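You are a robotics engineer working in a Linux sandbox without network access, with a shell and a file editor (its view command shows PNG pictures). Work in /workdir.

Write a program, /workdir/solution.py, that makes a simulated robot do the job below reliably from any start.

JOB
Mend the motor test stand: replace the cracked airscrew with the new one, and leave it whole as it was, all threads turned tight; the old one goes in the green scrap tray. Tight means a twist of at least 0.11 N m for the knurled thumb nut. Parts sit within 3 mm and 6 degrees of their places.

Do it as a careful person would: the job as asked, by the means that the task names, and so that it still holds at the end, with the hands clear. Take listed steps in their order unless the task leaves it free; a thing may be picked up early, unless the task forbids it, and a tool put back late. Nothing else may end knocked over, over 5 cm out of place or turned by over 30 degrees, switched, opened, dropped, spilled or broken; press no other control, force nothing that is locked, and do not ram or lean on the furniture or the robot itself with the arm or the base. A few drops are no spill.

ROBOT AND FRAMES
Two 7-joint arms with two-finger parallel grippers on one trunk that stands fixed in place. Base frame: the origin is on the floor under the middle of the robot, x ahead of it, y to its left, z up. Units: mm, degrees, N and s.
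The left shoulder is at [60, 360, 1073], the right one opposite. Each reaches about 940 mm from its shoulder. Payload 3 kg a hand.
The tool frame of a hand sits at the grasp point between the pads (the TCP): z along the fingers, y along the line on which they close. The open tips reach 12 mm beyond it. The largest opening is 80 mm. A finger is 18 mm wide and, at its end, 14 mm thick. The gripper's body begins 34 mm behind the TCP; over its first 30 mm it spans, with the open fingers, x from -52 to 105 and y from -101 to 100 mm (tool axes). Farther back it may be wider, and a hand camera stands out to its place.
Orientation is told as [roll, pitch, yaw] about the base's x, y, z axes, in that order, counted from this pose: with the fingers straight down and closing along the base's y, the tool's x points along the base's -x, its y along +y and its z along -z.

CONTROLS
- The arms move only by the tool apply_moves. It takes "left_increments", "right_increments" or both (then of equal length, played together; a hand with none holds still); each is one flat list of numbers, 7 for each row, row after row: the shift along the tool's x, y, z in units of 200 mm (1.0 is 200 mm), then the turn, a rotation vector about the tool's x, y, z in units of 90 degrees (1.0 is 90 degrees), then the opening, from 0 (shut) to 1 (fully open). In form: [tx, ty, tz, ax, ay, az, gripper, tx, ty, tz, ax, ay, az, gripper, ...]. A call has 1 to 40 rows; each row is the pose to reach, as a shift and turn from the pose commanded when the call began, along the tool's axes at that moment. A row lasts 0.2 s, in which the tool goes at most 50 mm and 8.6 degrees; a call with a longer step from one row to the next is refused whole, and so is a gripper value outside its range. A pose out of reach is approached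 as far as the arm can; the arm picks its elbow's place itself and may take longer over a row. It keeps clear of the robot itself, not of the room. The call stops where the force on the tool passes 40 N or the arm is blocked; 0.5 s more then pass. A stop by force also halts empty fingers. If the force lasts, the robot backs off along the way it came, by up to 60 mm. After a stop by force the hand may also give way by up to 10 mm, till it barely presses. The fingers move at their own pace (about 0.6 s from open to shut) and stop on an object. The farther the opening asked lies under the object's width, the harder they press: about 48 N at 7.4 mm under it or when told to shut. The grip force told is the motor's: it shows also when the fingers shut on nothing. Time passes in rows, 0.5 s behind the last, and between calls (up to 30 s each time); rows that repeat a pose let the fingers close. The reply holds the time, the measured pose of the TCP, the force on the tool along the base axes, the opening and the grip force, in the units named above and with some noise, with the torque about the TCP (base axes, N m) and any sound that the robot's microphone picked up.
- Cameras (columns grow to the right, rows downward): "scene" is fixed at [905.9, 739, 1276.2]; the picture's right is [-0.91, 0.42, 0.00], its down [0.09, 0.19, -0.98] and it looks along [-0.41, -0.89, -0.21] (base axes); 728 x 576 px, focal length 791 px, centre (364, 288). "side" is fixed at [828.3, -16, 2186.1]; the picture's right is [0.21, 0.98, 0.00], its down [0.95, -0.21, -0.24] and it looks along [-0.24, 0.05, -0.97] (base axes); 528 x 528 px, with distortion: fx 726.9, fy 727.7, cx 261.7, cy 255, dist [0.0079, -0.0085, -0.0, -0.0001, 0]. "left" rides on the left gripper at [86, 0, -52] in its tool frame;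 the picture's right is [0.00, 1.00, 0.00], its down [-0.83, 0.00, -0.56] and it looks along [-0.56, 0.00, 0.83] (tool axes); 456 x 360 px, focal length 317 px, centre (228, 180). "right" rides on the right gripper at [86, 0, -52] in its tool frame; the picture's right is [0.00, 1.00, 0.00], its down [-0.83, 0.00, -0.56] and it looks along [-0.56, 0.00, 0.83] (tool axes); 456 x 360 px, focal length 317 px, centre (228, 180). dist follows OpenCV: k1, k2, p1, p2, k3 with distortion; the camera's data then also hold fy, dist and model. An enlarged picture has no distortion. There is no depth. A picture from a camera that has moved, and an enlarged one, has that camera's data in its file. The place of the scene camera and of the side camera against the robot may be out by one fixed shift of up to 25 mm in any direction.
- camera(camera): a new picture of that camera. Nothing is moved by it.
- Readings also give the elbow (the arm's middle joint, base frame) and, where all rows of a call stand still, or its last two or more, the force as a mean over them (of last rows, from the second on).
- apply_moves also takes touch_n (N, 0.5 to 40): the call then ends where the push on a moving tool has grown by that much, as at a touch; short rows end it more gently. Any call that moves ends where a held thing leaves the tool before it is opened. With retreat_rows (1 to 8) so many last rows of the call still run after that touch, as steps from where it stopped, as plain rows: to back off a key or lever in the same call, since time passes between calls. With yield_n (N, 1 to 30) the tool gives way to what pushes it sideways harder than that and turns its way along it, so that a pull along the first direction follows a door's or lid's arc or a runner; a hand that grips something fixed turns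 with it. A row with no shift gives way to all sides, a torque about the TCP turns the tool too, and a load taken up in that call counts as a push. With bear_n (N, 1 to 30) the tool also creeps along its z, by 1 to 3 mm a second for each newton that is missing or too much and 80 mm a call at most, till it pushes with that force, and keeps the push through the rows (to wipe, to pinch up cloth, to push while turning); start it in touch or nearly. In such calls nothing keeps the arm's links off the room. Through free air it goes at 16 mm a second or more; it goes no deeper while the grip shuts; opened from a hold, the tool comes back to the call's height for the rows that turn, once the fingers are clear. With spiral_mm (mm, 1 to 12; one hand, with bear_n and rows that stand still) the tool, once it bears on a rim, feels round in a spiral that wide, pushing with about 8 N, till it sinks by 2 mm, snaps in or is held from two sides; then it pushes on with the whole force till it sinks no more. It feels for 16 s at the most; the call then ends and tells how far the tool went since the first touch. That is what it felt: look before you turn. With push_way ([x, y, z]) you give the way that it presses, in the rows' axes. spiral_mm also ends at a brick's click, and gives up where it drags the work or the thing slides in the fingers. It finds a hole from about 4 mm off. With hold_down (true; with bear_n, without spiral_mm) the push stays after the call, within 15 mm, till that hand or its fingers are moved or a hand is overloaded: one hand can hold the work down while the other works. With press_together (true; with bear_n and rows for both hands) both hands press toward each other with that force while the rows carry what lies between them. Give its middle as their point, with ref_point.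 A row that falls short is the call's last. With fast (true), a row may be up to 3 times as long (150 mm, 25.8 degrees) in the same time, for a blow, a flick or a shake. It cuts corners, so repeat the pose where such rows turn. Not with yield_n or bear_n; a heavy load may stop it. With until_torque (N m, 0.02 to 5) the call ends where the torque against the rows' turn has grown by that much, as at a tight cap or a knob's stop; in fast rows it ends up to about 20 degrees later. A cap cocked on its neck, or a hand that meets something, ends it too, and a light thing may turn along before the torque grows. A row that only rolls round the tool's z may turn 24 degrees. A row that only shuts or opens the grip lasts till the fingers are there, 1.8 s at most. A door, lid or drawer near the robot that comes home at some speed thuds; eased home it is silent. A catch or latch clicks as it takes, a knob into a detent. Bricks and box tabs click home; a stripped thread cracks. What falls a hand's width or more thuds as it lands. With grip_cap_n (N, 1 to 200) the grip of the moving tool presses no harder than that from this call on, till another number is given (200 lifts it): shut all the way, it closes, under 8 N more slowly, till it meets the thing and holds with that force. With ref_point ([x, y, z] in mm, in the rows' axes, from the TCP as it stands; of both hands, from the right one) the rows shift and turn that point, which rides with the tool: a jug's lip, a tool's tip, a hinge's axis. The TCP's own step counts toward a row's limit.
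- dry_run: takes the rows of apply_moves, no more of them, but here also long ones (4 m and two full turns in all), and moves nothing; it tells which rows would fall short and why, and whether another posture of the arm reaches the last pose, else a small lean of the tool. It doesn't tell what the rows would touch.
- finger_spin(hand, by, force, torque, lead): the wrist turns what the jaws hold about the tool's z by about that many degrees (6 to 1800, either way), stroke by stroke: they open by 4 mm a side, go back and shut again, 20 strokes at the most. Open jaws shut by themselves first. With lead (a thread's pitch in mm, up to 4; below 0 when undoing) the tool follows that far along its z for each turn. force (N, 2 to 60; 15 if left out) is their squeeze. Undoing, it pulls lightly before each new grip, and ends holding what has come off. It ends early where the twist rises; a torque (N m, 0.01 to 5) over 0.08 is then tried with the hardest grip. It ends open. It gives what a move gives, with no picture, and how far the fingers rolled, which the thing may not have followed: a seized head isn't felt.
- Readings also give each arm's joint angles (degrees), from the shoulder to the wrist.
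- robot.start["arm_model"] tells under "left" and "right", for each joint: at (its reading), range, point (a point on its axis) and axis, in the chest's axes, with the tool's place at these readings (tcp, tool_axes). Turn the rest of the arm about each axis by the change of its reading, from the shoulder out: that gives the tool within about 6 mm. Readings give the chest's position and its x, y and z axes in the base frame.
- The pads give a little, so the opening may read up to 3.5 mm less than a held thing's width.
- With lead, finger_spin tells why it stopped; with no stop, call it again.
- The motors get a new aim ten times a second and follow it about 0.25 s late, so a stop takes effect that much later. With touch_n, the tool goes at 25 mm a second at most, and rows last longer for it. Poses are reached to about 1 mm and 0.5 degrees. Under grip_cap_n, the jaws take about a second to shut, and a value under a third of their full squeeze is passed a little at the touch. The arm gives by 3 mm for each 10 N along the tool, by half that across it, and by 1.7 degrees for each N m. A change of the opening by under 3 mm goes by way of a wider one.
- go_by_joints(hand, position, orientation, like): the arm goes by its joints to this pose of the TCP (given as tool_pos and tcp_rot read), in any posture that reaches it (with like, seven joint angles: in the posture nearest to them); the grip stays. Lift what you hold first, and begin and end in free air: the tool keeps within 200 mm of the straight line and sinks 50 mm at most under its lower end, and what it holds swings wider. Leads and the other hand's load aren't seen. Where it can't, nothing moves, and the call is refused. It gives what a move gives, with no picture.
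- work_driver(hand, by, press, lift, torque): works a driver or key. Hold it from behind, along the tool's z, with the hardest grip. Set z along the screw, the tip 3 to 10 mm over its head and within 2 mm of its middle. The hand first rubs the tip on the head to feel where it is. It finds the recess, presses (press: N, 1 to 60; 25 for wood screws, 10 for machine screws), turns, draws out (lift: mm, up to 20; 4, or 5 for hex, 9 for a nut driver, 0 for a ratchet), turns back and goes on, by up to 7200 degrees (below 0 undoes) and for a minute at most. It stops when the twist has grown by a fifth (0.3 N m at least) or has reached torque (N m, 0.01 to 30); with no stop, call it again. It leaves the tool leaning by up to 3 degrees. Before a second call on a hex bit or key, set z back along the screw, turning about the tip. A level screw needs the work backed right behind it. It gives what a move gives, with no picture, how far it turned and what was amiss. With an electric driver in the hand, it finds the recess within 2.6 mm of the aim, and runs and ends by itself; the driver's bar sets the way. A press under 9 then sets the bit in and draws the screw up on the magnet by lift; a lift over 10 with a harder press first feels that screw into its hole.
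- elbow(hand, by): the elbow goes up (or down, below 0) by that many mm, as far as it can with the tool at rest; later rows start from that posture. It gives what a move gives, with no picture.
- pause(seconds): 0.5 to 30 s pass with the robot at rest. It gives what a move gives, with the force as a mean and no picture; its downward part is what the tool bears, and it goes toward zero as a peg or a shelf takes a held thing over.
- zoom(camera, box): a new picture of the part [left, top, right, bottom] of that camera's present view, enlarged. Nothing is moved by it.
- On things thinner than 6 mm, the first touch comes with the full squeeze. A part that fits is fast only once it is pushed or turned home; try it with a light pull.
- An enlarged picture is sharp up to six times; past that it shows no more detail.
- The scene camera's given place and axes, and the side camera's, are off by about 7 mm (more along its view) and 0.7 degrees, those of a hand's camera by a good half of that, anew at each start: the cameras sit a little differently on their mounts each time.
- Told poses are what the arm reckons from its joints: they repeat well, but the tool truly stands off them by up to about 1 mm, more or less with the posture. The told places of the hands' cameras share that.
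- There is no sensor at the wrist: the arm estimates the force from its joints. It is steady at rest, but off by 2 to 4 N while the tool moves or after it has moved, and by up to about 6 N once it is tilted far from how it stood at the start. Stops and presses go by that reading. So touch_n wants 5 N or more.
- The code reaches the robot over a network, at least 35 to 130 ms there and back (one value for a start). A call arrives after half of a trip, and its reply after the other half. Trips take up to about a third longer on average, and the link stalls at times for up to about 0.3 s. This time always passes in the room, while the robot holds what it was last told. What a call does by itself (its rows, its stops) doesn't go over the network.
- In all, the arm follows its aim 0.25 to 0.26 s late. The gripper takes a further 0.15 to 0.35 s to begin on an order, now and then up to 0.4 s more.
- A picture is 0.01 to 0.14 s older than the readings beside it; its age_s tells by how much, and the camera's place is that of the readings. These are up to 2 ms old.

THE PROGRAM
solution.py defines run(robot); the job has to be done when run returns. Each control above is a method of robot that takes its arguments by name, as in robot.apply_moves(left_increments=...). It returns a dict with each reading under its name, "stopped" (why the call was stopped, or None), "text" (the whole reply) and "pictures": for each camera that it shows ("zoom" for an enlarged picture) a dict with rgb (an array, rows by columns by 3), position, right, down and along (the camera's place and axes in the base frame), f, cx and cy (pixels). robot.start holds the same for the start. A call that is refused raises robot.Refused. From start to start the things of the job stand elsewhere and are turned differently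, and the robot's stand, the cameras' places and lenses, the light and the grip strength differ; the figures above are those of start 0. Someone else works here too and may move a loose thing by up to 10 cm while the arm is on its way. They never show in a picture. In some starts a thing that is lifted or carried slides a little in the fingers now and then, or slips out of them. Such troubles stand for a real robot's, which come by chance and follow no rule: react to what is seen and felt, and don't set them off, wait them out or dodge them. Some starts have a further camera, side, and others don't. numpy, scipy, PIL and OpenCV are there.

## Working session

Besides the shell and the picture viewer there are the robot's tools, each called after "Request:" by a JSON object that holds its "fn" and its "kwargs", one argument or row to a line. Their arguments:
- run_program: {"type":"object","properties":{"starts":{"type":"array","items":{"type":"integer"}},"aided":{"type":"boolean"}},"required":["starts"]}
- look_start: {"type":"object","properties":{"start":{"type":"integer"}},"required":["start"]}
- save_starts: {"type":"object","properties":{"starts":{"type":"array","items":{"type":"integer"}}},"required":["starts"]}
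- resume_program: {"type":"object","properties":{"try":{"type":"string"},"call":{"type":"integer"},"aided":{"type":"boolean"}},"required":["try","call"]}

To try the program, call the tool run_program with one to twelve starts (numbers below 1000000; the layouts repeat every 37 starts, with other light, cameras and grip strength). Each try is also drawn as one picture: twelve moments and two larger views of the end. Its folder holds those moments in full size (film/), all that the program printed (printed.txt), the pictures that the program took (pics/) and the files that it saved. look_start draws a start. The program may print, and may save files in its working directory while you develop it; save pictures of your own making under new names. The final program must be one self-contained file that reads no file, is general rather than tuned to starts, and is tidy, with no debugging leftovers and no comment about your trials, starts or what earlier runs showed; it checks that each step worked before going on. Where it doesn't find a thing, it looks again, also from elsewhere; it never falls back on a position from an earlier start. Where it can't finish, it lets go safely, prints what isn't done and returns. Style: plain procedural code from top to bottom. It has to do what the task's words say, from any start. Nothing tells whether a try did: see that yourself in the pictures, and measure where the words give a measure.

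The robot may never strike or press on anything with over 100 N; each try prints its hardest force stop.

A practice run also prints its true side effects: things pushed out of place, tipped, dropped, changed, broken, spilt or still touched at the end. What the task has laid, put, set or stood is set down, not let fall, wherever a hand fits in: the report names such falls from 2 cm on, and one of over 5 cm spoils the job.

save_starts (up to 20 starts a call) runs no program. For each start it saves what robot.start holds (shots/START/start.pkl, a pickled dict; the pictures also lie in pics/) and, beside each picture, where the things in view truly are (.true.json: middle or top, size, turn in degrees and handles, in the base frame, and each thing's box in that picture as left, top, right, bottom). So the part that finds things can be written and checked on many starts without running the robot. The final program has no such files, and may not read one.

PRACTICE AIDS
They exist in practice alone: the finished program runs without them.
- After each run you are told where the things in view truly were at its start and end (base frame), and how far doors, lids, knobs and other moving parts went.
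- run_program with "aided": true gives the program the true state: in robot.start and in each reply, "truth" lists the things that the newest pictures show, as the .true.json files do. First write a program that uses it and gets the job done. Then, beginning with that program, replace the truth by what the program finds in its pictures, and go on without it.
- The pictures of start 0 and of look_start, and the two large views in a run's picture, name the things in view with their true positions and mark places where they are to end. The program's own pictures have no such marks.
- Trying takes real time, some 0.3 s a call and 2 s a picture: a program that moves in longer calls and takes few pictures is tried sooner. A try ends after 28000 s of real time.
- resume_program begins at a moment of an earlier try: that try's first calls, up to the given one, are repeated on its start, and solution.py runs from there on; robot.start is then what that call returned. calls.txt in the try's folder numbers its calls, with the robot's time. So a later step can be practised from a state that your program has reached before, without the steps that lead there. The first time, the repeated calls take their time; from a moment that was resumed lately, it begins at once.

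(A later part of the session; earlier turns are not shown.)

```bash
cd /workdir && ls && wc -l parts/*.py && cat parts/a_head.py parts/b_vision.py
```

```text
aided.py
build.sh
cal1.py
cal2.py
chk.py
crop.py
dev.py
dropx.py
dry.py
ds.py
dump.py
e1.py
e2.py
e3.py
e4.py
e5.py
e6.py
g1.py
lib.py
mk.sh
mont.py
o2.py
o3.py
o4.py
off.py
off2.py
off3.py
omap.py
parts
pics
prog.py
prog_v1.py
runs
shots
solution.py
start0
t2.py
t3.py
t4.py
t5.py
t6.py
t_spot.py
t_stand.py
tv.py
v
vis.py
vw.py
  165 parts/a_head.py
  284 parts/b_vision.py
  164 parts/c_motion.py
  131 parts/d_plan.py
   98 parts/e_find.py
  181 parts/f_handle.py
  189 parts/g_steps.py
 1212 total
"""Mend the motor test stand: change the cracked airscrew for the new one.

The spinner and the thumb nut come off and are stood on the bench, the old airscrew goes into the
scrap tray, and the new airscrew, the nut and the spinner go on.  Things are found by laying their
outlines over the edges in the hand cameras' pictures.  Units are mm, degrees and N.  The position
of a part is a point on its bore where the fingers hold it, and its own z runs along that bore.
"""
import itertools
from types import SimpleNamespace

import cv2
import numpy as np
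from scipy import ndimage
from scipy.spatial.transform import Rotation

UP = np.array([0.0, 0.0, 1.0])

# The robot
HANDS = ('left', 'right')
SIDE = {'left': 1, 'right': -1}
MID_YAW = {'left': -65, 'right': 65}    # the wrist turns YAW_RANGE either way from here
YAW_RANGE = 145
REACH = 705                             # shoulder to wrist, a little short of a straight arm
CAMERA_PLACE = np.array([86.0, 0.0, -52.0])
CAMERA_AXES = np.array([[0, 1, 0], [-0.8271, 0, -0.5621], [-0.5621, 0, 0.8271]])
HAND_FRONT = np.array([(x, y, -34) for x in (-32, 0, 32) for y in range(-100, 101, 20)]
                      + [(x, y, -34) for x in (-52, 55, 80, 105) for y in (-20, 20)], float)
FINGER_ENDS = np.array([(x, y, 12) for x in (-9, 9) for y in (-32, -17, 17, 32)], float)

# The parts: profiles as (radius, height), the edge of one blade, and heights over the bench
SPINNER = [(14.1, -12), (14.05, 2), (13.35, 6), (12.4, 10), (10.8, 14), (8.7, 18), (6.4, 21), (3.9, 23.5), (0.3, 25)]
NUT = [(9.85, -6.5), (9.85, 6.5)]
BLADE = [(10, 5.7, -1.6), (15, 6.3, -1.7), (21, 9.5, -2.7), (28, 11.9, -3.5), (38, 10.9, -3.7), (50, 7.5, -2.8),
         (65, 3.4, -1.4), (80, 1.2, -0.7), (88.5, 0, 1.2), (85.6, -6.5, 2), (81.3, -10.5, 2.2), (76, -12.6, 2.3),
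         (65, -13.2, 2.8), (50, -12.6, 3.7), (35, -10.9, 4), (22, -9.1, 3.3), (11, -6.8, 1.6)]
TRAY_RIM = np.array([(107.5, 37.5, 25), (-107.5, 37.5, 25), (-107.5, -37.5, 25), (107.5, -37.5, 25), (107.5, 37.5, 25)])
TRAY_FLOOR, AIRSCREW_SEAT, NUT_SEAT, SPINNER_SEAT = 4, 103.5, 116.5, 123
SHAFT_TOP, NUT_TOP, SPINNER_TOP = 119, 123, 148
THREAD_PITCH = 1.0
TIGHT = 0.2                             # N m, with a margin over the 0.11 that is asked for

job = SimpleNamespace()


class Failed(Exception):
    """A step cannot be finished."""


class Slipped(Exception):
    """The held part has left the fingers."""


# ---------------------------------------------------------------- geometry and outlines

def turned(yaw, pitch=0, roll=0):
    return Rotation.from_euler('xyz', np.stack(np.broadcast_arrays(roll, pitch, yaw), -1), degrees=True).as_matrix()


def tool_rotation(yaw, pitch=0, roll=0):
    return turned(yaw, pitch, roll) * [-1, 1, -1]


def yaw_of(rot):
    """The heading at right angles to the y axis, which stays level however far a thing is pitched."""
    return np.degrees(np.arctan2(-rot[0, 1], rot[1, 1]))


def tilt_of(rot, yaw):
    """How far the z axis leans from the vertical toward that heading."""
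    return np.degrees(np.arctan2(rot[0, 2] * np.cos(np.radians(yaw)) + rot[1, 2] * np.sin(np.radians(yaw)), rot[2, 2]))


def is_lying(rot):
    return abs(rot[2, 2]) < 0.7


def rest_height(part, rot):
    return part.radius if is_lying(rot) else part.below


def nearest(angle, to, period):
    """The angle, shifted by whole periods to lie nearest to another."""
    return (angle - to + period / 2) % period - period / 2 + to


def unit(vector):
    return vector / np.linalg.norm(vector)


def apart(a, b):
    """Level distance between two points."""
    return np.linalg.norm((a - b)[..., :2], axis=-1)


def at_height(pos, height):
    return np.array([pos[0], pos[1], height])


def stand_point(height):
    return job.stand.pos + height * UP


def on_shaft(pos):
    return apart(pos, job.stand.pos) < 6 and pos[2] > job.bench + AIRSCREW_SEAT - 6


def plan_grid(middle, half, cell):
    steps = np.arange(-half, half + cell / 2, cell)
    return middle + np.stack([*np.meshgrid(steps, steps), np.zeros((len(steps), len(steps)))], -1)


def ring(radius, height, count=48):
    angle = np.linspace(0, 2 * np.pi, count + 1)
    return np.stack([radius * np.cos(angle), radius * np.sin(angle), np.full(count + 1, height)], 1)


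def strokes(points, length):
    """A polyline cut into pieces of about that length."""
    points = np.asarray(points, float)
    way = np.append(0, np.cumsum(np.linalg.norm(np.diff(points, axis=0), axis=1)))
    marks = np.linspace(0, way[-1], max(2, int(way[-1] / length) + 1))
    cuts = np.stack([np.interp(marks, way, column) for column in points.T], 1)
    return np.stack([cuts[:-1], cuts[1:]], 1)


def silhouette(profile, eye):
    """The contour of a convex turned body as seen from eye."""
    cloud = np.concatenate([ring(radius, height) for radius, height in profile])
    local = (cloud - eye) @ np.linalg.svd((cloud.mean(0) - eye)[None])[2].T
    hull = cv2.convexHull((1000 * local[:, 1:] / local[:, :1]).astype(np.float32), returnPoints=False)[:, 0]
    return strokes(cloud[np.append(hull, hull[0])], 1)


def spinner_outline(eye):
    return silhouette(SPINNER, eye)


def nut_outline(eye):
    face = np.copysign(6.5, eye[2])
    return np.concatenate([silhouette(NUT, eye), strokes(ring(9.85, face), 1), strokes(ring(3.1, face), 0.5)])


def airscrew_outline(eye):
    blade, face = strokes(BLADE, 3), np.copysign(5.5, eye[2])
    return np.concatenate([blade, blade * [-1, -1, 1], strokes(ring(9, face), 2), strokes(ring(3.2, face), 1.5)])


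def stand_outline(eye):
    """The spinner with the airscrew's blades under it."""
    blade = strokes(BLADE, 3)[2:-2] + (AIRSCREW_SEAT - SPINNER_SEAT) * UP
    return np.concatenate([silhouette(SPINNER, eye), blade, blade * [-1, -1, 1]])


def tray_outline(eye):
    return np.concatenate([strokes(TRAY_RIM, 6), strokes(TRAY_RIM - np.sign(TRAY_RIM) * [3.5, 3.5, 0], 6)])


def finger_outline(opening):
    """The edges of both fingers that face the hand's camera, in the tool frame."""
    edges = [[(9, 0.5, 10.4), (9, 14.3, 10.4)], [(9, 9.2, 10), (9, 9.2, -5)], [(9, 14.3, 10), (9, 14.3, -5)],
             [(9, 0, -4.9), (9, 8, -4.9)], [(9, 8.5, -5), (1, 8.5, -5)], [(9, 15.5, -5), (9, 18.3, -9.5)]]
    finger = np.concatenate([strokes(edge, 1) for edge in edges]) + [0, opening / 2, 0]
    return np.concatenate([finger, finger * [1, -1, 1]])


# ---------------------------------------------------------------- pictures

def edge_map(image):
    """Edges of even strength whatever their contrast, as the cosine and sine of twice their normal's angle."""
    gx, gy = cv2.Sobel(image, cv2.CV_32F, 1, 0), cv2.Sobel(image, cv2.CV_32F, 0, 1)
    power = (gx * gx + gy * gy).sum(2)
    scale = cv2.dilate(power, np.ones((5, 5))) + 3 * np.median(power) + 4
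    return np.dstack([(gx * gx - gy * gy).sum(2) / scale, (2 * gx * gy).sum(2) / scale])


def edge_codes(ends):
    """What edge_map holds along strokes with these ends."""
    step = ends[:, 1] - ends[:, 0]
    angle = 2 * np.arctan2(step[:, 0], -step[:, 1])
    return np.stack([np.cos(angle), np.sin(angle)], 1).astype(np.float32)


def take_view(hand):
    if not job.arms[hand].calibrated:
        calibrate_camera(hand)
    picture = job.robot.camera(camera=hand)['pictures'][hand]
    pos, rot = pose(hand)
    rgb = cv2.GaussianBlur(np.asarray(picture['rgb'], np.float32), (0, 0), 1)
    return SimpleNamespace(rgb=rgb, edges=edge_map(rgb), eye=pos + rot @ job.arms[hand].camera, axes=CAMERA_AXES @ rot.T,
                           f=picture['f'], centre=np.array([picture['cx'], picture['cy']]) - 0.5)


def project(view, points):
    local = (points - view.eye) @ view.axes.T
    return view.centre + view.f * local[..., :2] / np.maximum(local[..., 2:], 1)


def ray(view, pixel):
    return unit(np.append((np.asarray(pixel) - view.centre) / view.f, 1) @ view.axes)


def on_level(view, way, height):
    """Where a ray from the camera comes down to that height."""
    return view.eye + way * (height - view.eye[2]) / min(way[2], -0.05)


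def sample(image, pixels):
    """The image at these pixels, zero outside it."""
    rows = pixels.reshape(-1, pixels.shape[-2], 2).astype(np.float32)
    return cv2.remap(image, rows, None, cv2.INTER_LINEAR).reshape(pixels.shape[:-1] + image.shape[2:])


def shift(way):
    return np.append(way, [0, 0, 0])


def twist(way):
    return np.append([0, 0, 0], way)


def displaced(pos, rot, motion):
    return pos + motion[:3], Rotation.from_rotvec(np.radians(motion[3:])).as_matrix() @ rot


def trace(view, outline, pos, rot, freedoms):
    """An outline's pixels, the edges to expect there and their flow with each freedom; None if it is out of view."""
    lines = outline((view.eye - pos) @ rot)
    ends = project(view, pos + lines @ rot.T)
    inside = ((ends > 0) & (ends < view.rgb.shape[1::-1])).all((1, 2))
    if inside.mean() < 0.45:
        return None
    middles = lines[inside].mean(1)
    pixels = project(view, pos + middles @ rot.T)
    nudged = [displaced(pos, rot, motion / 10) for motion in freedoms]
    flows = np.array([10 * (project(view, p + middles @ r.T) - pixels) for p, r in nudged], np.float32)
    return SimpleNamespace(edges=view.edges, pixels=pixels.astype(np.float32), codes=edge_codes(ends[inside]), flows=flows)


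def fit(views, outline, pos, rot, freedoms):
    """Move an outline within its freedoms onto the pictures' edges, coarse to fine: position, rotation, score."""
    freedoms, step = np.array(freedoms, float), 2.0
    while True:
        traces = [line for view in views if (line := trace(view, outline, pos, rot, freedoms))]
        if not traces:
            return pos, rot, 0.0
        spans = np.max([np.sqrt((line.flows ** 2).sum(2).mean(1)) for line in traces], 0)
        while np.prod(2 * np.ceil(spans / step) + 1) > 12000:
            step *= 1.25
        counts = np.ceil(spans / step - 0.2).clip(1).astype(int)
        grid = np.array(list(itertools.product(*[np.linspace(-1, 1, 2 * n + 1) for n in counts])), np.float32)
        scores = 0
        for line in traces:
            edges = line.edges if step < 1.5 else cv2.GaussianBlur(line.edges, (0, 0), step / 2)
            found = sample(edges, line.pixels + np.tensordot(grid, line.flows, 1))
            scores += found.reshape(len(grid), -1) @ line.codes.ravel() / len(line.codes) / len(traces)
        pos, rot = displaced(pos, rot, grid[scores.argmax()] @ freedoms)
        if step < 0.3:
            return pos, rot, float(scores.max())
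        freedoms *= np.minimum(0.7, 1.5 / counts)[:, None]
        step /= 2


def fit_part(views, part, pos, rot, across, deep, tip=0):
    """Fit a part, free by so much across the bench, along the last line of sight, and to tip unless it stands."""
    freedoms = [shift([across, 0, 0]), shift([0, across, 0])]
    if part is not job.tray:
        freedoms.append(shift(deep * unit(pos - views[-1].eye)))
    if part.length or is_lying(rot):
        freedoms.append(twist(UP * (max(5, across) if part.length else 25)))
        if tip and part is not job.tray:
            freedoms.append(twist(tip * rot[:, 1]))
    return fit(views, part.outline, pos, rot, freedoms)


def is_red(rgb):
    red, green, blue = np.moveaxis(rgb, -1, 0)
    return (red > 1.45 * np.maximum(green, blue) + 4) & (np.abs(green - blue) < 0.22 * red)


def is_brass(rgb):
    tint = np.median((rgb + 1) / (rgb.mean(2, keepdims=True) + 1), (0, 1))
    red, green, blue = np.moveaxis(rgb / tint, -1, 0)
    return (blue < 0.72 * green - 1) & (green > 0.68 * red) & (green < 1.05 * red)


def is_green(rgb):
    red, green, blue = np.moveaxis(rgb, -1, 0)
    return (green > 1.4 * red + 2) & (green > 1.1 * blue)


def colour_match(view, part, pos, rot):
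    """How well a round part's colour fills its contour in the picture and ends there, up to 1."""
    if part.length:
        return 1
    pixels = project(view, pos + silhouette(part.profile, (view.eye - pos) @ rot)[:, 0] @ rot.T)
    middle = pixels.mean(0)
    rings = np.stack([middle + share * (pixels - middle) for share in (0.4, 0.6, 0.8, 1.3)])
    shares = sample(part.colour(view.rgb).astype(np.float32), rings).mean(1)
    return shares[:3].mean() - shares[3]


def likeness(view, part, pos, rot):
    """How much a picture looks like the part in about this pose, by its edges and its colour."""
    slack = np.linalg.norm(pos - view.eye) / 100
    pos, rot, score = fit([view], part.outline, pos, rot, [shift(slack * way) for way in view.axes[:2]])
    return score * min(1, 0.2 + colour_match(view, part, pos, rot))


def patches(view, part):
    """For each patch of a round part's colour: its direction, and how far off the part would be to look so big."""
    mask = cv2.morphologyEx(part.colour(view.rgb).astype(np.uint8), cv2.MORPH_OPEN, np.ones((3, 3)))
    _, _, stats, middles = cv2.connectedComponentsWithStats(ndimage.binary_fill_holes(mask).astype(np.uint8))
    face = 2.6 * part.radius ** 2 + 0.5 * part.radius * (part.below + part.above)
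    return [(ray(view, middle), view.f * np.sqrt(face / area))
            for middle, area in zip(middles[1:], stats[1:, cv2.CC_STAT_AREA]) if area > 40]


def attitudes(part):
    """A round part standing, and lying with its bore to all sides."""
    return [np.eye(3)] + [turned(yaw, part.tilts[1]) for yaw in range(0, part.period, 45)]


def round_guesses(view, part):
    """Where a nut or spinner may be: on the shaft, or standing or lying behind a patch of its colour."""
    guesses = [(stand_point(part.seat + 3), np.eye(3))]
    for way, distance in patches(view, part):
        middle = on_level(view, way, job.bench + part.radius)
        if 0.6 < distance / np.linalg.norm(middle - view.eye) < 1.8 and apart(middle, job.stand.pos) < 400:
            guesses += [(middle - (part.above - part.below) / 4 * rot[:, 2], rot) for rot in attitudes(part)]
    return guesses


def airscrew_guesses(view, part):
    """Where an airscrew may be: on the shaft, or at the best matches of its outline laid flat, either way up."""
    cell, half = 1.5, 62
    grid = plan_grid(on_level(view, view.axes[2], job.bench + 12), 300, cell)
    pixels = project(view, grid)
    seen = cv2.erode(sample(np.ones(view.rgb.shape[:2], np.float32), pixels), np.ones((5, 5))) > 0.99
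    edges = cv2.GaussianBlur(edge_map(sample(view.rgb, pixels)) * seen[..., None], (0, 0), 1.3).astype(np.float32)
    edges = cv2.copyMakeBorder(edges, half, half, half, half, cv2.BORDER_CONSTANT)
    turns = [turned(yaw, tilt) for tilt in part.tilts for yaw in range(0, 180, 3)]
    best, which = np.zeros(grid.shape[:2], np.float32), np.zeros(grid.shape[:2], int)
    for index, rot in enumerate(turns):
        ends = (airscrew_outline(UP) @ rot.T)[..., :2] / cell + half
        columns, rows = ends.mean(1).round().astype(int).T
        pattern = np.zeros((2 * half + 1, 2 * half + 1, 2), np.float32)
        pattern[rows, columns] = edge_codes(ends)
        match = cv2.matchTemplate(edges, pattern, cv2.TM_CCORR)
        which[match > best] = index
        best = np.maximum(best, match)
    guesses = [(stand_point(part.seat + 3), turned(job.blade_yaw + yaw)) for yaw in range(0, 180, 10)]
    for _ in range(8):
        row, column = np.unravel_index(best.argmax(), best.shape)
        rot = turns[which[row, column]]
        guesses += [(grid[row, column], rot), (grid[row, column], rot @ turned(0, 180))]
        cv2.circle(best, (int(column), int(row)), 12, 0, -1)
    return guesses


def tray_guesses(view, tray):
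    """Green areas of the tray's size."""
    cell = 3
    grid = plan_grid(on_level(view, view.axes[2], job.bench + tray.above), 360, cell)
    green = sample(is_green(view.rgb).astype(np.uint8), project(view, grid))
    green = cv2.morphologyEx(green, cv2.MORPH_CLOSE, np.ones((13, 13)))
    guesses = []
    for contour in cv2.findContours(green, cv2.RETR_EXTERNAL, cv2.CHAIN_APPROX_SIMPLE)[0]:
        middle, (first, second), yaw = cv2.minAreaRect(contour)
        if 195 < cell * max(first, second) < 260 and 60 < cell * min(first, second) < 110:
            pos = grid[0, 0] + [cell * middle[0], cell * middle[1], -tray.above]
            guesses.append((pos, turned(yaw if first > second else yaw + 90)))
    return guesses


def note_pose(view, part, pos, rot):
    """Keep a fitted pose, set true where it all but lies flat, on the bench or on its seat."""
    yaw = yaw_of(rot)
    for tilt in part.tilts:
        if abs(nearest(tilt_of(rot, yaw) - tilt, 0, 360)) < 4:
            rot = turned(yaw, tilt)
    for level in (job.bench + rest_height(part, rot), job.bench + part.seat):
        if abs(pos[2] - level) < 3:
            pos = on_level(view, unit(pos - view.eye), level)
    part.pos, part.rot, part.known = pos, rot, True


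def may_rest(part, pos, rot):
    """Could a part rest in this pose: not sunk into the bench, not afloat, and not where its twin is?"""
    height = pos[2] - job.bench - rest_height(part, rot)
    highest = 130 if apart(pos, job.stand.pos) < 45 else 35 if part.length else 16
    twins = [other for other in job.things if other is not part and other.outline is part.outline and other.known]
    return -5 < height < highest and all(np.linalg.norm(pos - twin.pos) > 12 for twin in twins)


def spot(views, part):
    """Look for a part all over the last picture, check the likeliest poses in all of them, and note the best."""
    view, across = views[-1], 10 if part is job.tray else 6
    fits = [fit_part([view], part, pos, rot, across, 14) for pos, rot in part.guesses(view, part)]
    fits.sort(key=lambda result: -result[2] * colour_match(view, part, *result[:2]))
    best = part.least_score
    for pos, rot, _ in fits[:8]:
        if len(views) > 1:
            pos, rot, _ = fit_part(views, part, pos, rot, 3, 20, tip=14)
        score = np.mean([likeness(each, part, pos, rot) for each in views])
        score -= 0.08 * sum(np.linalg.norm(pos - decoy) < 12 for decoy in part.decoys)
        if score > best and may_rest(part, pos, rot):
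            best = score
            note_pose(view, part, pos, rot)
    return part.known


def confirm(view, part):
    """Measure a part closely where it is thought to be, standing or lying; False if it is not there."""
    best, part.known, aim = 0.28, False, part.pos
    for rot in [part.rot] + ([] if part.length or on_shaft(aim) else attitudes(part)):
        pos, rot, score = fit_part([view], part, aim, rot, 6, 8)
        score *= min(1, 0.2 + colour_match(view, part, pos, rot))
        if score > best and may_rest(part, pos, rot):
            best = score + 0.02
            note_pose(view, part, pos, rot)
    return part.known


def confirm_tray(view):
    """Measure the tray closely, with an airscrew in front of it; False if it is not where it was."""
    tray = job.tray
    freedoms = [shift(8 * tray.rot[:, 0]), shift(9 * tray.rot[:, 1]), twist(4 * UP)]
    pos, rot, score = fit([view], tray_outline, tray.pos, tray.rot, freedoms)
    sides = pos + np.array([(x, y, 15) for x in range(-90, 91, 10) for y in (-34, 34)]) @ rot.T
    green = sample(np.where(is_green(view.rgb), 1, -1).astype(np.float32), project(view, sides))
    tray.known = score > tray.least_score and green.sum() > 0
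    if tray.known:
        tray.pos, tray.rot = pos, rot
    return tray.known


def bare_bench(view):
    """The plain, evenly coloured area of a picture that surrounds the stand."""
    logs = np.log(cv2.GaussianBlur(view.rgb, (0, 0), 1) + 20)
    detail = np.abs(logs - cv2.GaussianBlur(logs, (0, 0), 3)).max(2)
    labels = ndimage.label(cv2.erode((detail < 0.022).astype(np.uint8), np.ones((5, 5))))[0]
    around = project(view, job.stand.pos + np.concatenate([ring(radius, 0) for radius in (80, 100, 120, 140)]))
    votes = np.bincount(ndimage.map_coordinates(labels, around.T[::-1], order=0), minlength=2)
    area = labels == 1 + votes[1:].argmax()
    hue = logs - logs.mean(2, keepdims=True)
    area &= np.abs(hue - np.median(hue[area], 0)).max(2) < 0.09
    return cv2.dilate(area.astype(np.uint8), np.ones((7, 7)))
```

```bash
cd /workdir && cat parts/c_motion.py parts/d_plan.py
```

```text
# ---------------------------------------------------------------- moving

def pose(hand):
    roll, pitch, yaw = job.reply[hand + '_tcp_rot']
    return np.array(job.reply[hand + '_tool_pos'], float), tool_rotation(yaw, pitch, roll)


def tcp(hand):
    return pose(hand)[0]


def wrist_yaw(hand):
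    return nearest(job.reply[hand + '_tcp_rot'][2], MID_YAW[hand], 360)


def load_pose(hand):
    pos, rot = pose(hand)
    return pos + rot @ job.arms[hand].offset, rot @ job.arms[hand].hold


def note_load(hand, part_pos, part_rot):
    """Keep how the held part sits in the fingers."""
    pos, rot = pose(hand)
    job.arms[hand].offset, job.arms[hand].hold = (part_pos - pos) @ rot, rot.T @ part_rot


def shoulder(hand):
    return np.array(job.robot.start['chest position']) + [60, 360 * SIDE[hand], 0]


def stretch(hand, pos, rot):
    """How far the wrist is from the shoulder with the tool at this pose."""
    axis = rot[..., 2]
    arm = pos - 207 * axis - shoulder(hand)
    along = (arm * axis).sum(-1)
    return np.hypot(np.linalg.norm(arm - along[..., None] * axis, axis=-1) - 88, along)


def in_reach(hand, pos, rot):
    """The position, drawn toward the shoulder as far as the arm needs."""
    points = pos + np.outer(np.arange(0, 400, 2), unit(at_height(shoulder(hand), pos[2]) - pos))
    return points[np.argmax(stretch(hand, points, rot) <= REACH)]


def clear_height(hand, pitch):
    """How high the TCP has to be for the hand and its load to pass over the stand."""
    arm, points, top = job.arms[hand], np.concatenate([HAND_FRONT, FINGER_ENDS]), SPINNER_TOP + 14
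    if arm.held:
        load = arm.offset + arm.held.outline(500 * unit(np.ones(3)))[:, 0] @ arm.hold.T
        points, top = np.concatenate([points, load]), NUT_TOP + 9
    return job.bench + top - (points @ tool_rotation(0, pitch)[2]).min()


def order(hand, control, /, **arguments):
    """Make one call to the robot; tell why it stopped, and raise Slipped if it lost what it held."""
    job.reply = getattr(job.robot, control)(**arguments)
    job.heard += job.reply['text']
    stop, arm = job.reply['stopped'] or '', job.arms[hand]
    if arm.held and 'left the tool' in stop:
        job.reply = job.robot.pause(seconds=0.5)
    if arm.held and job.reply[hand + '_opening'] < arm.gripped - 3:
        part, arm.held = arm.held, None
        part.pos = load_pose(hand)[0]
        set_fingers(hand, part.width + 10)
        raise Slipped(part.name)
    return stop


def send_rows(hand, motions, **options):
    rows = [float(value) for motion in motions for value in (*motion, job.arms[hand].opening / 80)]
    return order(hand, 'apply_moves', **{hand + '_increments': rows}, **options)


def stay(hand, **options):
    return send_rows(hand, np.zeros((4, 6)), **options)


def set_fingers(hand, opening, **options):
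    if opening != job.arms[hand].opening:
        job.arms[hand].opening = opening
        stay(hand, **options)


def next_rows(hand, legs):
    """As many rows along these legs as one call takes, and the legs that are then left."""
    arm, (start, rot), rows = job.arms[hand], pose(hand), []
    pos, angles = start, np.array([wrist_yaw(hand), job.reply[hand + '_tcp_rot'][1]])
    for index, (end, step, *attitude) in enumerate(legs):
        arm.yaw, arm.pitch = attitude or (arm.yaw, arm.pitch)
        swing = [arm.yaw, arm.pitch] - angles
        count = int(max(np.linalg.norm(end - pos) / step, np.linalg.norm(swing) / 7.5)) + 1
        for share in np.append(np.arange(1, count + 1), count) / count:
            point, tool = pos + share * (end - pos), tool_rotation(*angles + share * swing)
            if share < 1 and abs(swing[0]) > 20 and step > 10:
                point = in_reach(hand, point, tool)
            turn = Rotation.from_matrix(rot.T @ tool).as_rotvec(degrees=True)
            if len(rows) == 40 or np.linalg.norm(turn) > 165:
                return rows, legs[index:]
            rows.append(np.append((point - start) @ rot / 200, turn / 90))
        pos, angles = end, angles + swing
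    return rows, []


def move(hand, *legs, **options):
    """Go along straight legs, each (end, mm a row) or (end, mm a row, yaw, pitch); tell why the arm stopped, if it did."""
    for _ in range(6):
        rows, legs = next_rows(hand, legs)
        stop = send_rows(hand, rows, **options)
        if stop or not legs:
            break
    return stop


def go(hand, *legs, within=4):
    """Move through free air, and make sure of getting there."""
    end = legs[-1][0]
    for _ in range(3):
        stop = move(hand, *legs)
        if stop and 'left the tool' not in stop:
            raise Failed(f'the {hand} arm was stopped: {stop}')
        if np.linalg.norm(tcp(hand) - end) < within:
            return
        legs = legs if stop else legs[-1:]
    if np.linalg.norm(tcp(hand) - end) > 4:
        raise Failed(f'the {hand} arm does not get to {end.round()}')


def legs_over(hand, pos, yaw, pitch):
    """The way up and over the top of the stand to a pose above pos; none if the hand is about there."""
    arm, (start, rot) = job.arms[hand], pose(hand)
    if apart(pos, start) < 12 and abs(yaw - arm.yaw) < 10 and abs(pitch - arm.pitch) < 6:
        return []
    height = max(clear_height(hand, arm.pitch), clear_height(hand, pitch))
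    legs = [(in_reach(hand, at_height(start, height), rot), 25)] if start[2] < height - 2 else []
    return legs + [(in_reach(hand, at_height(pos, max(pos[2], height)), tool_rotation(yaw, pitch)), 35, yaw, pitch)]


def rest(hand):
    place = np.array([430, 430 * SIDE[hand], clear_height(hand, 0) + 50])
    go(hand, *legs_over(hand, place, 0, 0), (place, 25, 0, 0))
    job.arms[hand].resting = True


def make_way(hand):
    for other in HANDS:
        if other != hand and not job.arms[other].resting:
            rest(other)
    job.arms[hand].resting = False


def travel(hand, pos, yaw, pitch=0, within=4):
    """Go to a pose by way of the top of the stand, with the other hand out of the way."""
    make_way(hand)
    go(hand, *legs_over(hand, pos, yaw, pitch), (pos, 25, yaw, pitch), within=within)


def view_from_above(hand, target, yaw, height):
    """A picture with the target in its middle, as far as the arm reaches."""
    rot = tool_rotation(yaw)
    travel(hand, in_reach(hand, target + rot[:, 0] * (0.68 * (height + 52) - 86) + height * UP, rot), yaw)
    set_fingers(hand, 80)
    return take_view(hand)


# ---------------------------------------------------------------- choosing grips and places

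def clearance(points, part):
    """How far points are from the nearest known thing at their height, other than this part."""
    gaps = np.full(points.shape[:-1], 99.0)
    for thing in job.things + [job.stand, job.motor]:
        if thing is not part and thing.known:
            offset = points - thing.pos
            along = np.clip(offset @ thing.rot[:, 0], -thing.length, thing.length)
            gap = apart(offset, along[..., None] * thing.rot[:, 0]) - thing.radius
            beside = (offset[..., 2] < thing.above + 2) & (offset[..., 2] > -thing.below - 25)
            gaps = np.where(beside, np.minimum(gaps, gap), gaps)
    return gaps


def unseen(points):
    """Which points are low enough to meet clutter, and have not been seen with bare bench behind them."""
    bare = np.any([sample(mask, project(view, points)) > 0 for view, mask in job.survey], 0)
    return ~bare & (points[..., 2] < job.bench + 90)


def approach(part, pos, rot, grip):
    """The TCP's way to a grip: a point back along the fingers, one straight over the grip, and the grip itself."""
    tool, underside = tool_rotation(grip.yaw, grip.pitch), pos - rest_height(part, rot) * UP
    height = 1.5 - (FINGER_ENDS @ tool[..., 2, :].T).min(0)
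    blade = turned(grip.yaw, grip.pitch - grip.lean)[..., 0]
    point = underside + np.multiply.outer(height, UP) + np.expand_dims(grip.along, -1) * blade
    over = point + (26 if underside[2] > job.bench + 13 else 8) * UP
    return over - 40 * tool[..., 2], over, point


def heading(part, rot, yaw):
    """The yaw nearest to this one at which the fingers close across a part's blades and across its bore."""
    return nearest(yaw_of(rot), yaw, 180) if part.length or is_lying(rot) else yaw


def grips(hand, part, pos, rot):
    """All ways for a hand to hold a part in this pose, each with a cost that tells how awkward it is.

    The lean of a grip is the hand's pitch against the part, and along is how far out on a blade it holds.
    """
    yaws = {round(heading(part, rot, MID_YAW[hand] + turn), 3) for turn in range(-180, 180, 15)}
    spots = (0, -72, 72) if part.length and not on_shaft(pos) else (0,)
    ways = [(yaw, nearest(lean + tilt_of(rot, yaw), 0, part.period), lean, along, 0.0)
            for yaw, lean, along in itertools.product(yaws, part.leans, spots)]
    ways = np.rec.fromrecords(ways, names='yaw,pitch,lean,along,cost')
    tool, (back, over, point) = tool_rotation(ways.yaw, ways.pitch), approach(part, pos, rot, ways)
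    usable = ((abs(ways.yaw - MID_YAW[hand]) <= YAW_RANGE) & (abs(ways.pitch) <= 75)
              & (np.maximum(stretch(hand, back, tool), stretch(hand, point, tool)) <= REACH)
              & (point[:, 2] + (tool[:, 2] @ HAND_FRONT.T).min(1) > job.bench + 4))
    ways, tool, back, over, point = (values[usable] for values in (ways, tool, back, over, point))
    if not len(ways):
        return ways
    stations = [start - depth * tool[..., 2] for start in (point, over) for depth in (0, 30, 60, 90)]
    front = HAND_FRONT @ tool.transpose(0, 2, 1)
    swept = np.concatenate([station[:, None] + front for station in stations + [back + 40 * UP, back + 80 * UP]], 1)
    gap = clearance(swept, part).min(1)
    ends = point[:, None] + FINGER_ENDS @ tool.transpose(0, 2, 1)
    cramped = (unseen(ends) | (clearance(ends, part) < 3)).mean(1)
    ways.cost = (3 * (1 - gap.clip(0, 25) / 25) ** 2 + 2 * unseen(point[:, None] + front).mean(1) + cramped
                 + abs(ways.pitch) / 60 + (ways.pitch / 60) ** 2 + abs(ways.along) / 30
                 + abs(ways.yaw - MID_YAW[hand]) / 1000 + 0.25 * (hand != job.main_hand))
    for place, other_hand, grip in part.bad_grips:
        if other_hand == hand and np.linalg.norm(place - pos) < 10:
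            ways.cost += 2 * ((abs(ways.yaw - grip.yaw) < 25) & (abs(ways.pitch - grip.pitch) < 12) & (ways.along == grip.along))
    return ways[gap > 3]


def all_grips(part, pos, rot):
    return {hand: grips(hand, part, pos, rot) for hand in HANDS}


def plan_carry(picks, puts):
    """The hand and the grips that take a part most easily from one pose to another; None if no hand can."""
    plans = []
    for hand in HANDS:
        first, second = picks[hand][:, None], puts[hand][None]
        costs = first.cost + second.cost + abs(first.yaw - second.yaw) / 400
        costs[(first.lean != second.lean) | (first.along != second.along)] = np.inf
        if np.isfinite(costs).any():
            row, column = np.unravel_index(costs.argmin(), costs.shape)
            plans.append(SimpleNamespace(hand=hand, cost=costs.min(), pick=picks[hand][row], put=puts[hand][column]))
    return min(plans, key=lambda plan: plan.cost, default=None)


def free_places(part):
    """Poses in which a part would rest on bare bench the same way up as now, the roomiest and nearest first."""
    tilt = min(part.tilts, key=lambda tilt: abs(np.cos(np.radians(tilt)) - part.rot[2, 2]))
    tilt = 0 if part.period == 180 and not part.length and not is_lying(part.rot) else tilt
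    upright = not part.length and tilt == 0
    spots = plan_grid(job.stand.pos, 240, 10 if upright else 20).reshape(-1, 3)
    around = spots[:, None] + np.concatenate([ring(radius, 0, 16) for radius in (35, 50, 65)])
    costs = (unseen(around) | (clearance(around, part) < 0)).mean(1) + apart(spots, job.stand.pos) / 400
    if upright:
        costs += np.maximum(0, 80 - SIDE[job.main_hand] * (spots[:, 1] - job.stand.pos[1])) / 150
    reach = part.length or (0 if upright else 15)
    cover = np.concatenate([ring(radius, 0, 8) + [x, 0, 0] for radius in (8, part.radius + 2)
                            for x in np.unique(np.linspace(-reach, reach, 9))])
    places = []
    for yaw in [0] if upright else range(0, part.period, 15 if part.length else 30):
        points, rot = spots[:, None] + cover @ turned(yaw).T, turned(yaw, tilt)
        free = ~(unseen(points) | (clearance(points, part) < 5)).any(1)
        places += [(cost, spot + rest_height(part, rot) * UP, rot) for cost, spot in zip(costs[free], spots[free])]
    return sorted(places, key=lambda place: place[0])[:40 if upright else 500]


def stopover(part, goal=None):
    """The best free place on a part's way to the goal; failing that, one as near to the goal as it can be taken."""
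    picks, routes = all_grips(part, part.pos, part.rot), []
    puts = goal and all_grips(part, *goal)
    for cost, pos, rot in free_places(part):
        holds = all_grips(part, pos, rot)
        first = plan_carry(picks, holds)
        if first:
            if goal:
                second = plan_carry(holds, puts)
                cost += second.cost if second else 100 + apart(pos, goal[0]) / 100
            routes.append((first.cost + cost, first, (pos, rot)))
    if not routes:
        raise Failed(f'no hand can take the {part.name} from where it lies')
    return min(routes, key=lambda route: route[0])


def best_put(hand, pos, rot):
    """The grip at that pose to which the hand can bring what it holds; None if there is none."""
    arm = job.arms[hand]
    ways = grips(hand, arm.held, pos, rot)
    ways = ways[(ways.lean == arm.grip.lean) & (ways.along == arm.grip.along)]
    return min(ways, key=lambda way: way.cost + abs(way.yaw - arm.yaw) / 400, default=None)
```

```bash
cd /workdir && cat parts/e_find.py parts/f_handle.py
```

```text
# ---------------------------------------------------------------- finding

def calibrate_camera(hand):
    """Find where the camera sits on the hand from the fingers in its pictures."""
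    arm, places = job.arms[hand], []
    arm.calibrated = True
    for opening in (58, 44, 30, 51, 37, 64):
        set_fingers(hand, opening)
        view, (pos, rot) = take_view(hand), pose(hand)
        outline = finger_outline(job.reply[hand + '_opening'])
        seen, _, score = fit([view], lambda eye: outline, pos, rot, [shift(way) for way in view.axes * [[11], [11], [22]]])
        place = arm.camera + (pos - seen) @ rot
        agreeing = [other for other in places if np.linalg.norm(other - place) < 1]
        if agreeing and score > 0.3:
            arm.camera = np.mean(agreeing + [place], 0)
            return
        places.append(place)
    raise Failed(f'the {hand} camera does not show its fingers clearly')


def stand_in_view(view):
    """The best match of a red spinner over an airscrew in a picture: position, rotation, score."""
    fits = [(None, None, 0)]
    for way, distance in patches(view, job.spinner):
        if 150 < distance < 500:
            pos, rot, _ = fit_part([view], job.spinner, view.eye + distance * way - 5 * UP, np.eye(3), 6, distance / 4)
            if colour_match(view, job.spinner, pos, rot) > 0.4 and 150 < np.linalg.norm(pos - view.eye) < 500:
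                freedoms = [shift(2 * view.axes[0]), shift(2 * view.axes[1]), shift(25 * unit(pos - view.eye)), twist(8 * UP)]
                fits += [fit([view], stand_outline, pos, turned(yaw), freedoms) for yaw in range(0, 180, 15)]
    return max(fits, key=lambda result: result[2])


def glimpse_stand():
    """Look over the space ahead from high up until the stand shows; return its spinner's rough pose."""
    for hand, x, y in [('left', 520, 110), ('left', 600, 40), ('right', 520, -200), ('left', 520, 380), ('left', 660, 150)]:
        travel(hand, np.array([x, y, clear_height(hand, 0)]), 0)
        set_fingers(hand, 80)
        pos, rot, score = stand_in_view(take_view(hand))
        if score > 0.3:
            return pos, rot
    raise Failed('the test stand is not to be seen')


def measure_stand():
    """Fix the motor's axis, the bench's height and the airscrew's turn from views from all round."""
    pos, rot = glimpse_stand()
    job.bench = pos[2] - SPINNER_SEAT + 15
    job.main_hand = hand = min(HANDS, key=lambda h: stretch(h, pos, tool_rotation(0)) - 60 * SIDE[h])
    views, weights, pulls, yaws = [], [], [], []
    for turn in (90, 0, -90, 45, -45, 135):
        yaw, slack = MID_YAW[hand] + turn, 5 if views else 14
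        travel(hand, in_reach(hand, at_height(pos, clear_height(hand, 0)), tool_rotation(yaw)), yaw)
        view = take_view(hand)
        seen, seen_rot, score = fit([view], stand_outline, pos, rot, [shift(way) for way in slack * np.eye(3)] + [twist(4 * UP)])
        if score > 0.3:
            pos, rot = fit_part([view], job.spinner, seen, np.eye(3), 2, 4)[0], seen_rot
            job.bench, sight = pos[2] - SPINNER_SEAT, unit(pos - view.eye)
            views.append(view)
            weights.append(np.eye(3) - 0.9 * np.outer(sight, sight))
            pulls.append(weights[-1] @ pos)
            yaws.append(yaw_of(rot))
        if len(views) == 3:
            job.stand.pos = job.motor.pos = np.linalg.solve(sum(weights), sum(pulls)) - SPINNER_SEAT * UP
            job.bench, job.blade_yaw = job.stand.pos[2], np.mean(nearest(np.array(yaws), yaws[0], 180))
            return views
    raise Failed('the test stand cannot be measured')


def survey():
    """Find the stand with its parts, the free bench around it, the new airscrew and the tray."""
    views = measure_stand()
    for part in (job.old, job.nut, job.spinner):
        part.pos, part.rot, part.known = stand_point(part.seat), turned(job.blade_yaw), True
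    job.stand.known = job.motor.known = True
    job.new.pos = job.tray.pos = job.stand.pos
    for hand, y, yaw in [('left', 130, -100), ('left', 60, 0), ('right', -140, 0)]:
        views.append(view_from_above(hand, job.stand.pos + [0, y, 0], yaw, 280))
    job.survey = [(view, bare_bench(view)) for view in views]
    for thing in (job.new, job.tray):
        spot(views[-1:], thing)
        find(thing)
    return True


def find(part):
    """Unless its place is known, look for a part from several sides around where it last was, then farther off."""
    if part.known:
        return
    for offset in [(0, 0, 0), (0, -170, 0), (0, 170, 0), (150, 0, 0)]:
        target, views = at_height(part.pos, job.bench) + offset, []
        hand = min(HANDS, key=lambda h: stretch(h, target, tool_rotation(0)) + 60 * job.arms[h].resting)
        for turn in (60, -30, -120, 140):
            views.append(view_from_above(hand, target, MID_YAW[hand] + turn * SIDE[hand], 230 if part.length else 180))
            if len(views) > 1 and (spot(views[-2:], part) or spot(views[:-3:-1], part)):
                return
    raise Failed(f'the {part.name} is not to be found')


# ---------------------------------------------------------------- picking up and setting down

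def look_closely(hand, part, grip):
    """Bring the open hand just over a part and look; True if it lies where it was thought to be."""
    aim, back = part.pos, approach(part, part.pos, part.rot, grip)[0]
    make_way(hand)
    job.arms[hand].opening = part.width + 18
    legs = legs_over(hand, back, grip.yaw, grip.pitch)
    if legs:
        go(hand, *legs)
    if move(hand, (back, 5, grip.yaw, grip.pitch), touch_n=10):
        part.bad_grips.append((aim, hand, grip))
        return False
    if not confirm(take_view(hand), part):
        part.decoys.append(aim)
        part.bad_grips.append((aim, hand, grip))
    return part.known and np.linalg.norm(part.pos - aim) < 4


def reach_down(hand, part, grip):
    """Lower the open fingers round a part; False, with the hand drawn back, if they meet something."""
    grip.yaw = heading(part, part.rot, grip.yaw)
    back, over, point = approach(part, part.pos, part.rot, grip)
    ends = point + FINGER_ENDS @ tool_rotation(grip.yaw, grip.pitch).T
    cramped = not on_shaft(part.pos) and (clearance(ends, part) < 0).any()
    set_fingers(hand, part.width + (9 if cramped else 18))
    stop = move(hand, (back, 5, grip.yaw, grip.pitch), (over, 5), (point, 4), touch_n=10)
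    if stop and np.linalg.norm(tcp(hand) - point) > 4:
        give_up_grip(hand, part, grip)
        return False
    return True


def give_up_grip(hand, part, grip):
    part.bad_grips.append((part.pos, hand, grip))
    back, over, _ = approach(part, part.pos, part.rot, grip)
    go(hand, (at_height(tcp(hand), max(tcp(hand)[2], over[2])), 10), (back, 15))


def pick(hand, part, grip):
    """Grip a part and lift it off what it rests on; False if it has to be looked at again."""
    if not (look_closely(hand, part, grip) and reach_down(hand, part, grip)):
        return False
    width = part.width - (3 if grip.along else 0)
    set_fingers(hand, width - 9, grip_cap_n=40)
    if abs(job.reply[hand + '_opening'] - width) > 3.5:
        set_fingers(hand, part.width + 12)
        give_up_grip(hand, part, grip)
        return False
    take_hold(hand, part, grip)
    back, over, _ = approach(part, part.pos, part.rot, grip)
    if on_shaft(part.pos):
        lift_off_shaft(hand)
    else:
        go(hand, (at_height(tcp(hand), over[2]), 6), (back, 15))
    return True


def take_hold(hand, part, grip):
    arm = job.arms[hand]
    arm.held, arm.grip, arm.gripped = part, grip, job.reply[hand + '_opening']
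    part.known, part.decoys = False, []
    note_load(hand, part.pos, part.rot)
    arm.offset[1] = 0 if not grip.along else arm.offset[1]


def lift_off_shaft(hand):
    go(hand, (at_height(tcp(hand), clear_height(hand, job.arms[hand].pitch)), 5))


def measure_load(hand):
    """See how the held part sits in the fingers now."""
    part, rot = job.arms[hand].held, pose(hand)[1]
    freedoms = [shift(5 * rot[:, 0]), shift(1.5 * rot[:, 1]), shift(6 * rot[:, 2]), twist(10 * rot[:, 1])]
    freedoms += [twist(14 * rot[:, 2])] if part.length else []
    seen, seen_rot, score = fit([take_view(hand)], part.outline, *load_pose(hand), freedoms)
    if score > 0.3:
        note_load(hand, seen, seen_rot)


def let_go(hand, opening):
    """Open the fingers and draw the hand back to where its camera shows the part."""
    arm = job.arms[hand]
    part, arm.held = arm.held, None
    part.pos, part.rot = load_pose(hand)
    set_fingers(hand, part.width + opening)
    over = tcp(hand) + (26 if on_shaft(part.pos) else 8) * UP
    go(hand, (over, 10), (over - 40 * pose(hand)[1][:, 2], 15))


def set_down(hand, pos, rot, grip, opening=16):
    """Lower the held part until it bears at pos, and let go; False, still holding it, if it meets something else."""
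    part, tool = job.arms[hand].held, tool_rotation(grip.yaw, grip.pitch)
    point = pos - tool @ job.arms[hand].offset
    back = point + 10 * UP - 26 * tool[:, 2]
    travel(hand, back, grip.yaw, grip.pitch)
    stop = move(hand, (point + 10 * UP, 5), (point - 8 * UP, 2), touch_n=6)
    if not stop or np.linalg.norm(tcp(hand) - point) > 9:
        go(hand, (back, 10))
        return False
    let_go(hand, opening)
    part.pos, part.rot = at_height(part.pos, pos[2]), rot
    confirm(take_view(hand), part)
    return True


def set_aside(hand, first=None):
    """Put the held part down on the first free place that the hand can serve and that proves free."""
    part, tried = job.arms[hand].held, []
    for pos, rot in ([first] if first else []) + [place[1:] for place in free_places(part)]:
        if all(apart(pos, other) > 40 for other in tried) and len(tried) < 4:
            grip = best_put(hand, pos, rot)
            if grip is not None:
                if set_down(hand, pos, rot, grip):
                    return
                tried.append(pos)
    raise Failed(f'there is no room to set the {part.name} down')


def fetch(part, goal):
    """Pick a part up so that it can go to the goal, by way of the bench where no one grip serves at both ends."""
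    for _ in range(12):
        find(part)
        plan = plan_carry(all_grips(part, part.pos, part.rot), all_grips(part, *goal))
        if plan:
            if pick(plan.hand, part, plan.pick):
                return plan
        else:
            _, plan, place = stopover(part, goal)
            if pick(plan.hand, part, plan.pick):
                set_aside(plan.hand, place)
    raise Failed(f'the {part.name} cannot be picked up')


def slide_on(hand, grip, force):
    """Lower the held part over the shaft and push it as far as it goes; False if it does not go on."""
    arm, pitch = job.arms[hand], grip.pitch
    for _ in range(3):
        point = stand_point(arm.held.seat) - tool_rotation(grip.yaw, pitch) @ arm.offset
        travel(hand, at_height(point, clear_height(hand, pitch)), grip.yaw, pitch, within=1.2)
        move(hand, (point - 5 * UP, 2.5), touch_n=6)
        for _ in range(2):
            stop = stay(hand, bear_n=force, spiral_mm=3.5, push_way=(-UP @ pose(hand)[1]).tolist())
            if 'sank' in stop and tcp(hand)[2] < point[2] + arm.held.play:
                return True
        lift_off_shaft(hand)
        measure_load(hand)
        pitch -= nearest(tilt_of(load_pose(hand)[1], grip.yaw), 0, arm.held.period)
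    return False


def is_seated(hand, part):
    """Look at a part on the shaft: is it down on its seat?"""
    view = take_view(hand)
    freedoms = [shift(7 * UP), shift(1.5 * view.axes[0])] + ([twist(8 * UP)] if part.length else [])
    part.pos, part.rot, score = fit([view], part.outline, stand_point(part.seat + 1), turned(job.blade_yaw), freedoms)
    part.known = score > 0.28
    return part.known and abs(part.pos[2] - job.bench - part.seat) < 1.8


def grasp_nut():
    """Put the open fingers round the nut on the shaft, straight from above; return the grip, or None."""
    nut, hand = job.nut, job.main_hand
    ways = grips(hand, nut, nut.pos, np.eye(3))
    grip = min(ways[ways.lean == 0], key=lambda way: way.cost, default=None)
    if grip is None or not look_closely(hand, nut, grip) or not on_shaft(nut.pos):
        return None
    nut.pos = at_height(job.stand.pos, max(nut.pos[2], job.bench + NUT_SEAT))
    return grip if reach_down(hand, nut, grip) else None


def turn_nut(hand, by, force, torque):
    """One run of finger strokes on the nut; tell why it stopped."""
    arm = job.arms[hand]
    arm.held = None
    stay(hand, grip_cap_n=200)
    stop = order(hand, 'finger_spin', hand=hand, by=by, force=force, torque=torque, lead=float(np.sign(by) * THREAD_PITCH))
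    arm.yaw, arm.opening = wrist_yaw(hand), job.nut.width + 14
    return stop
```

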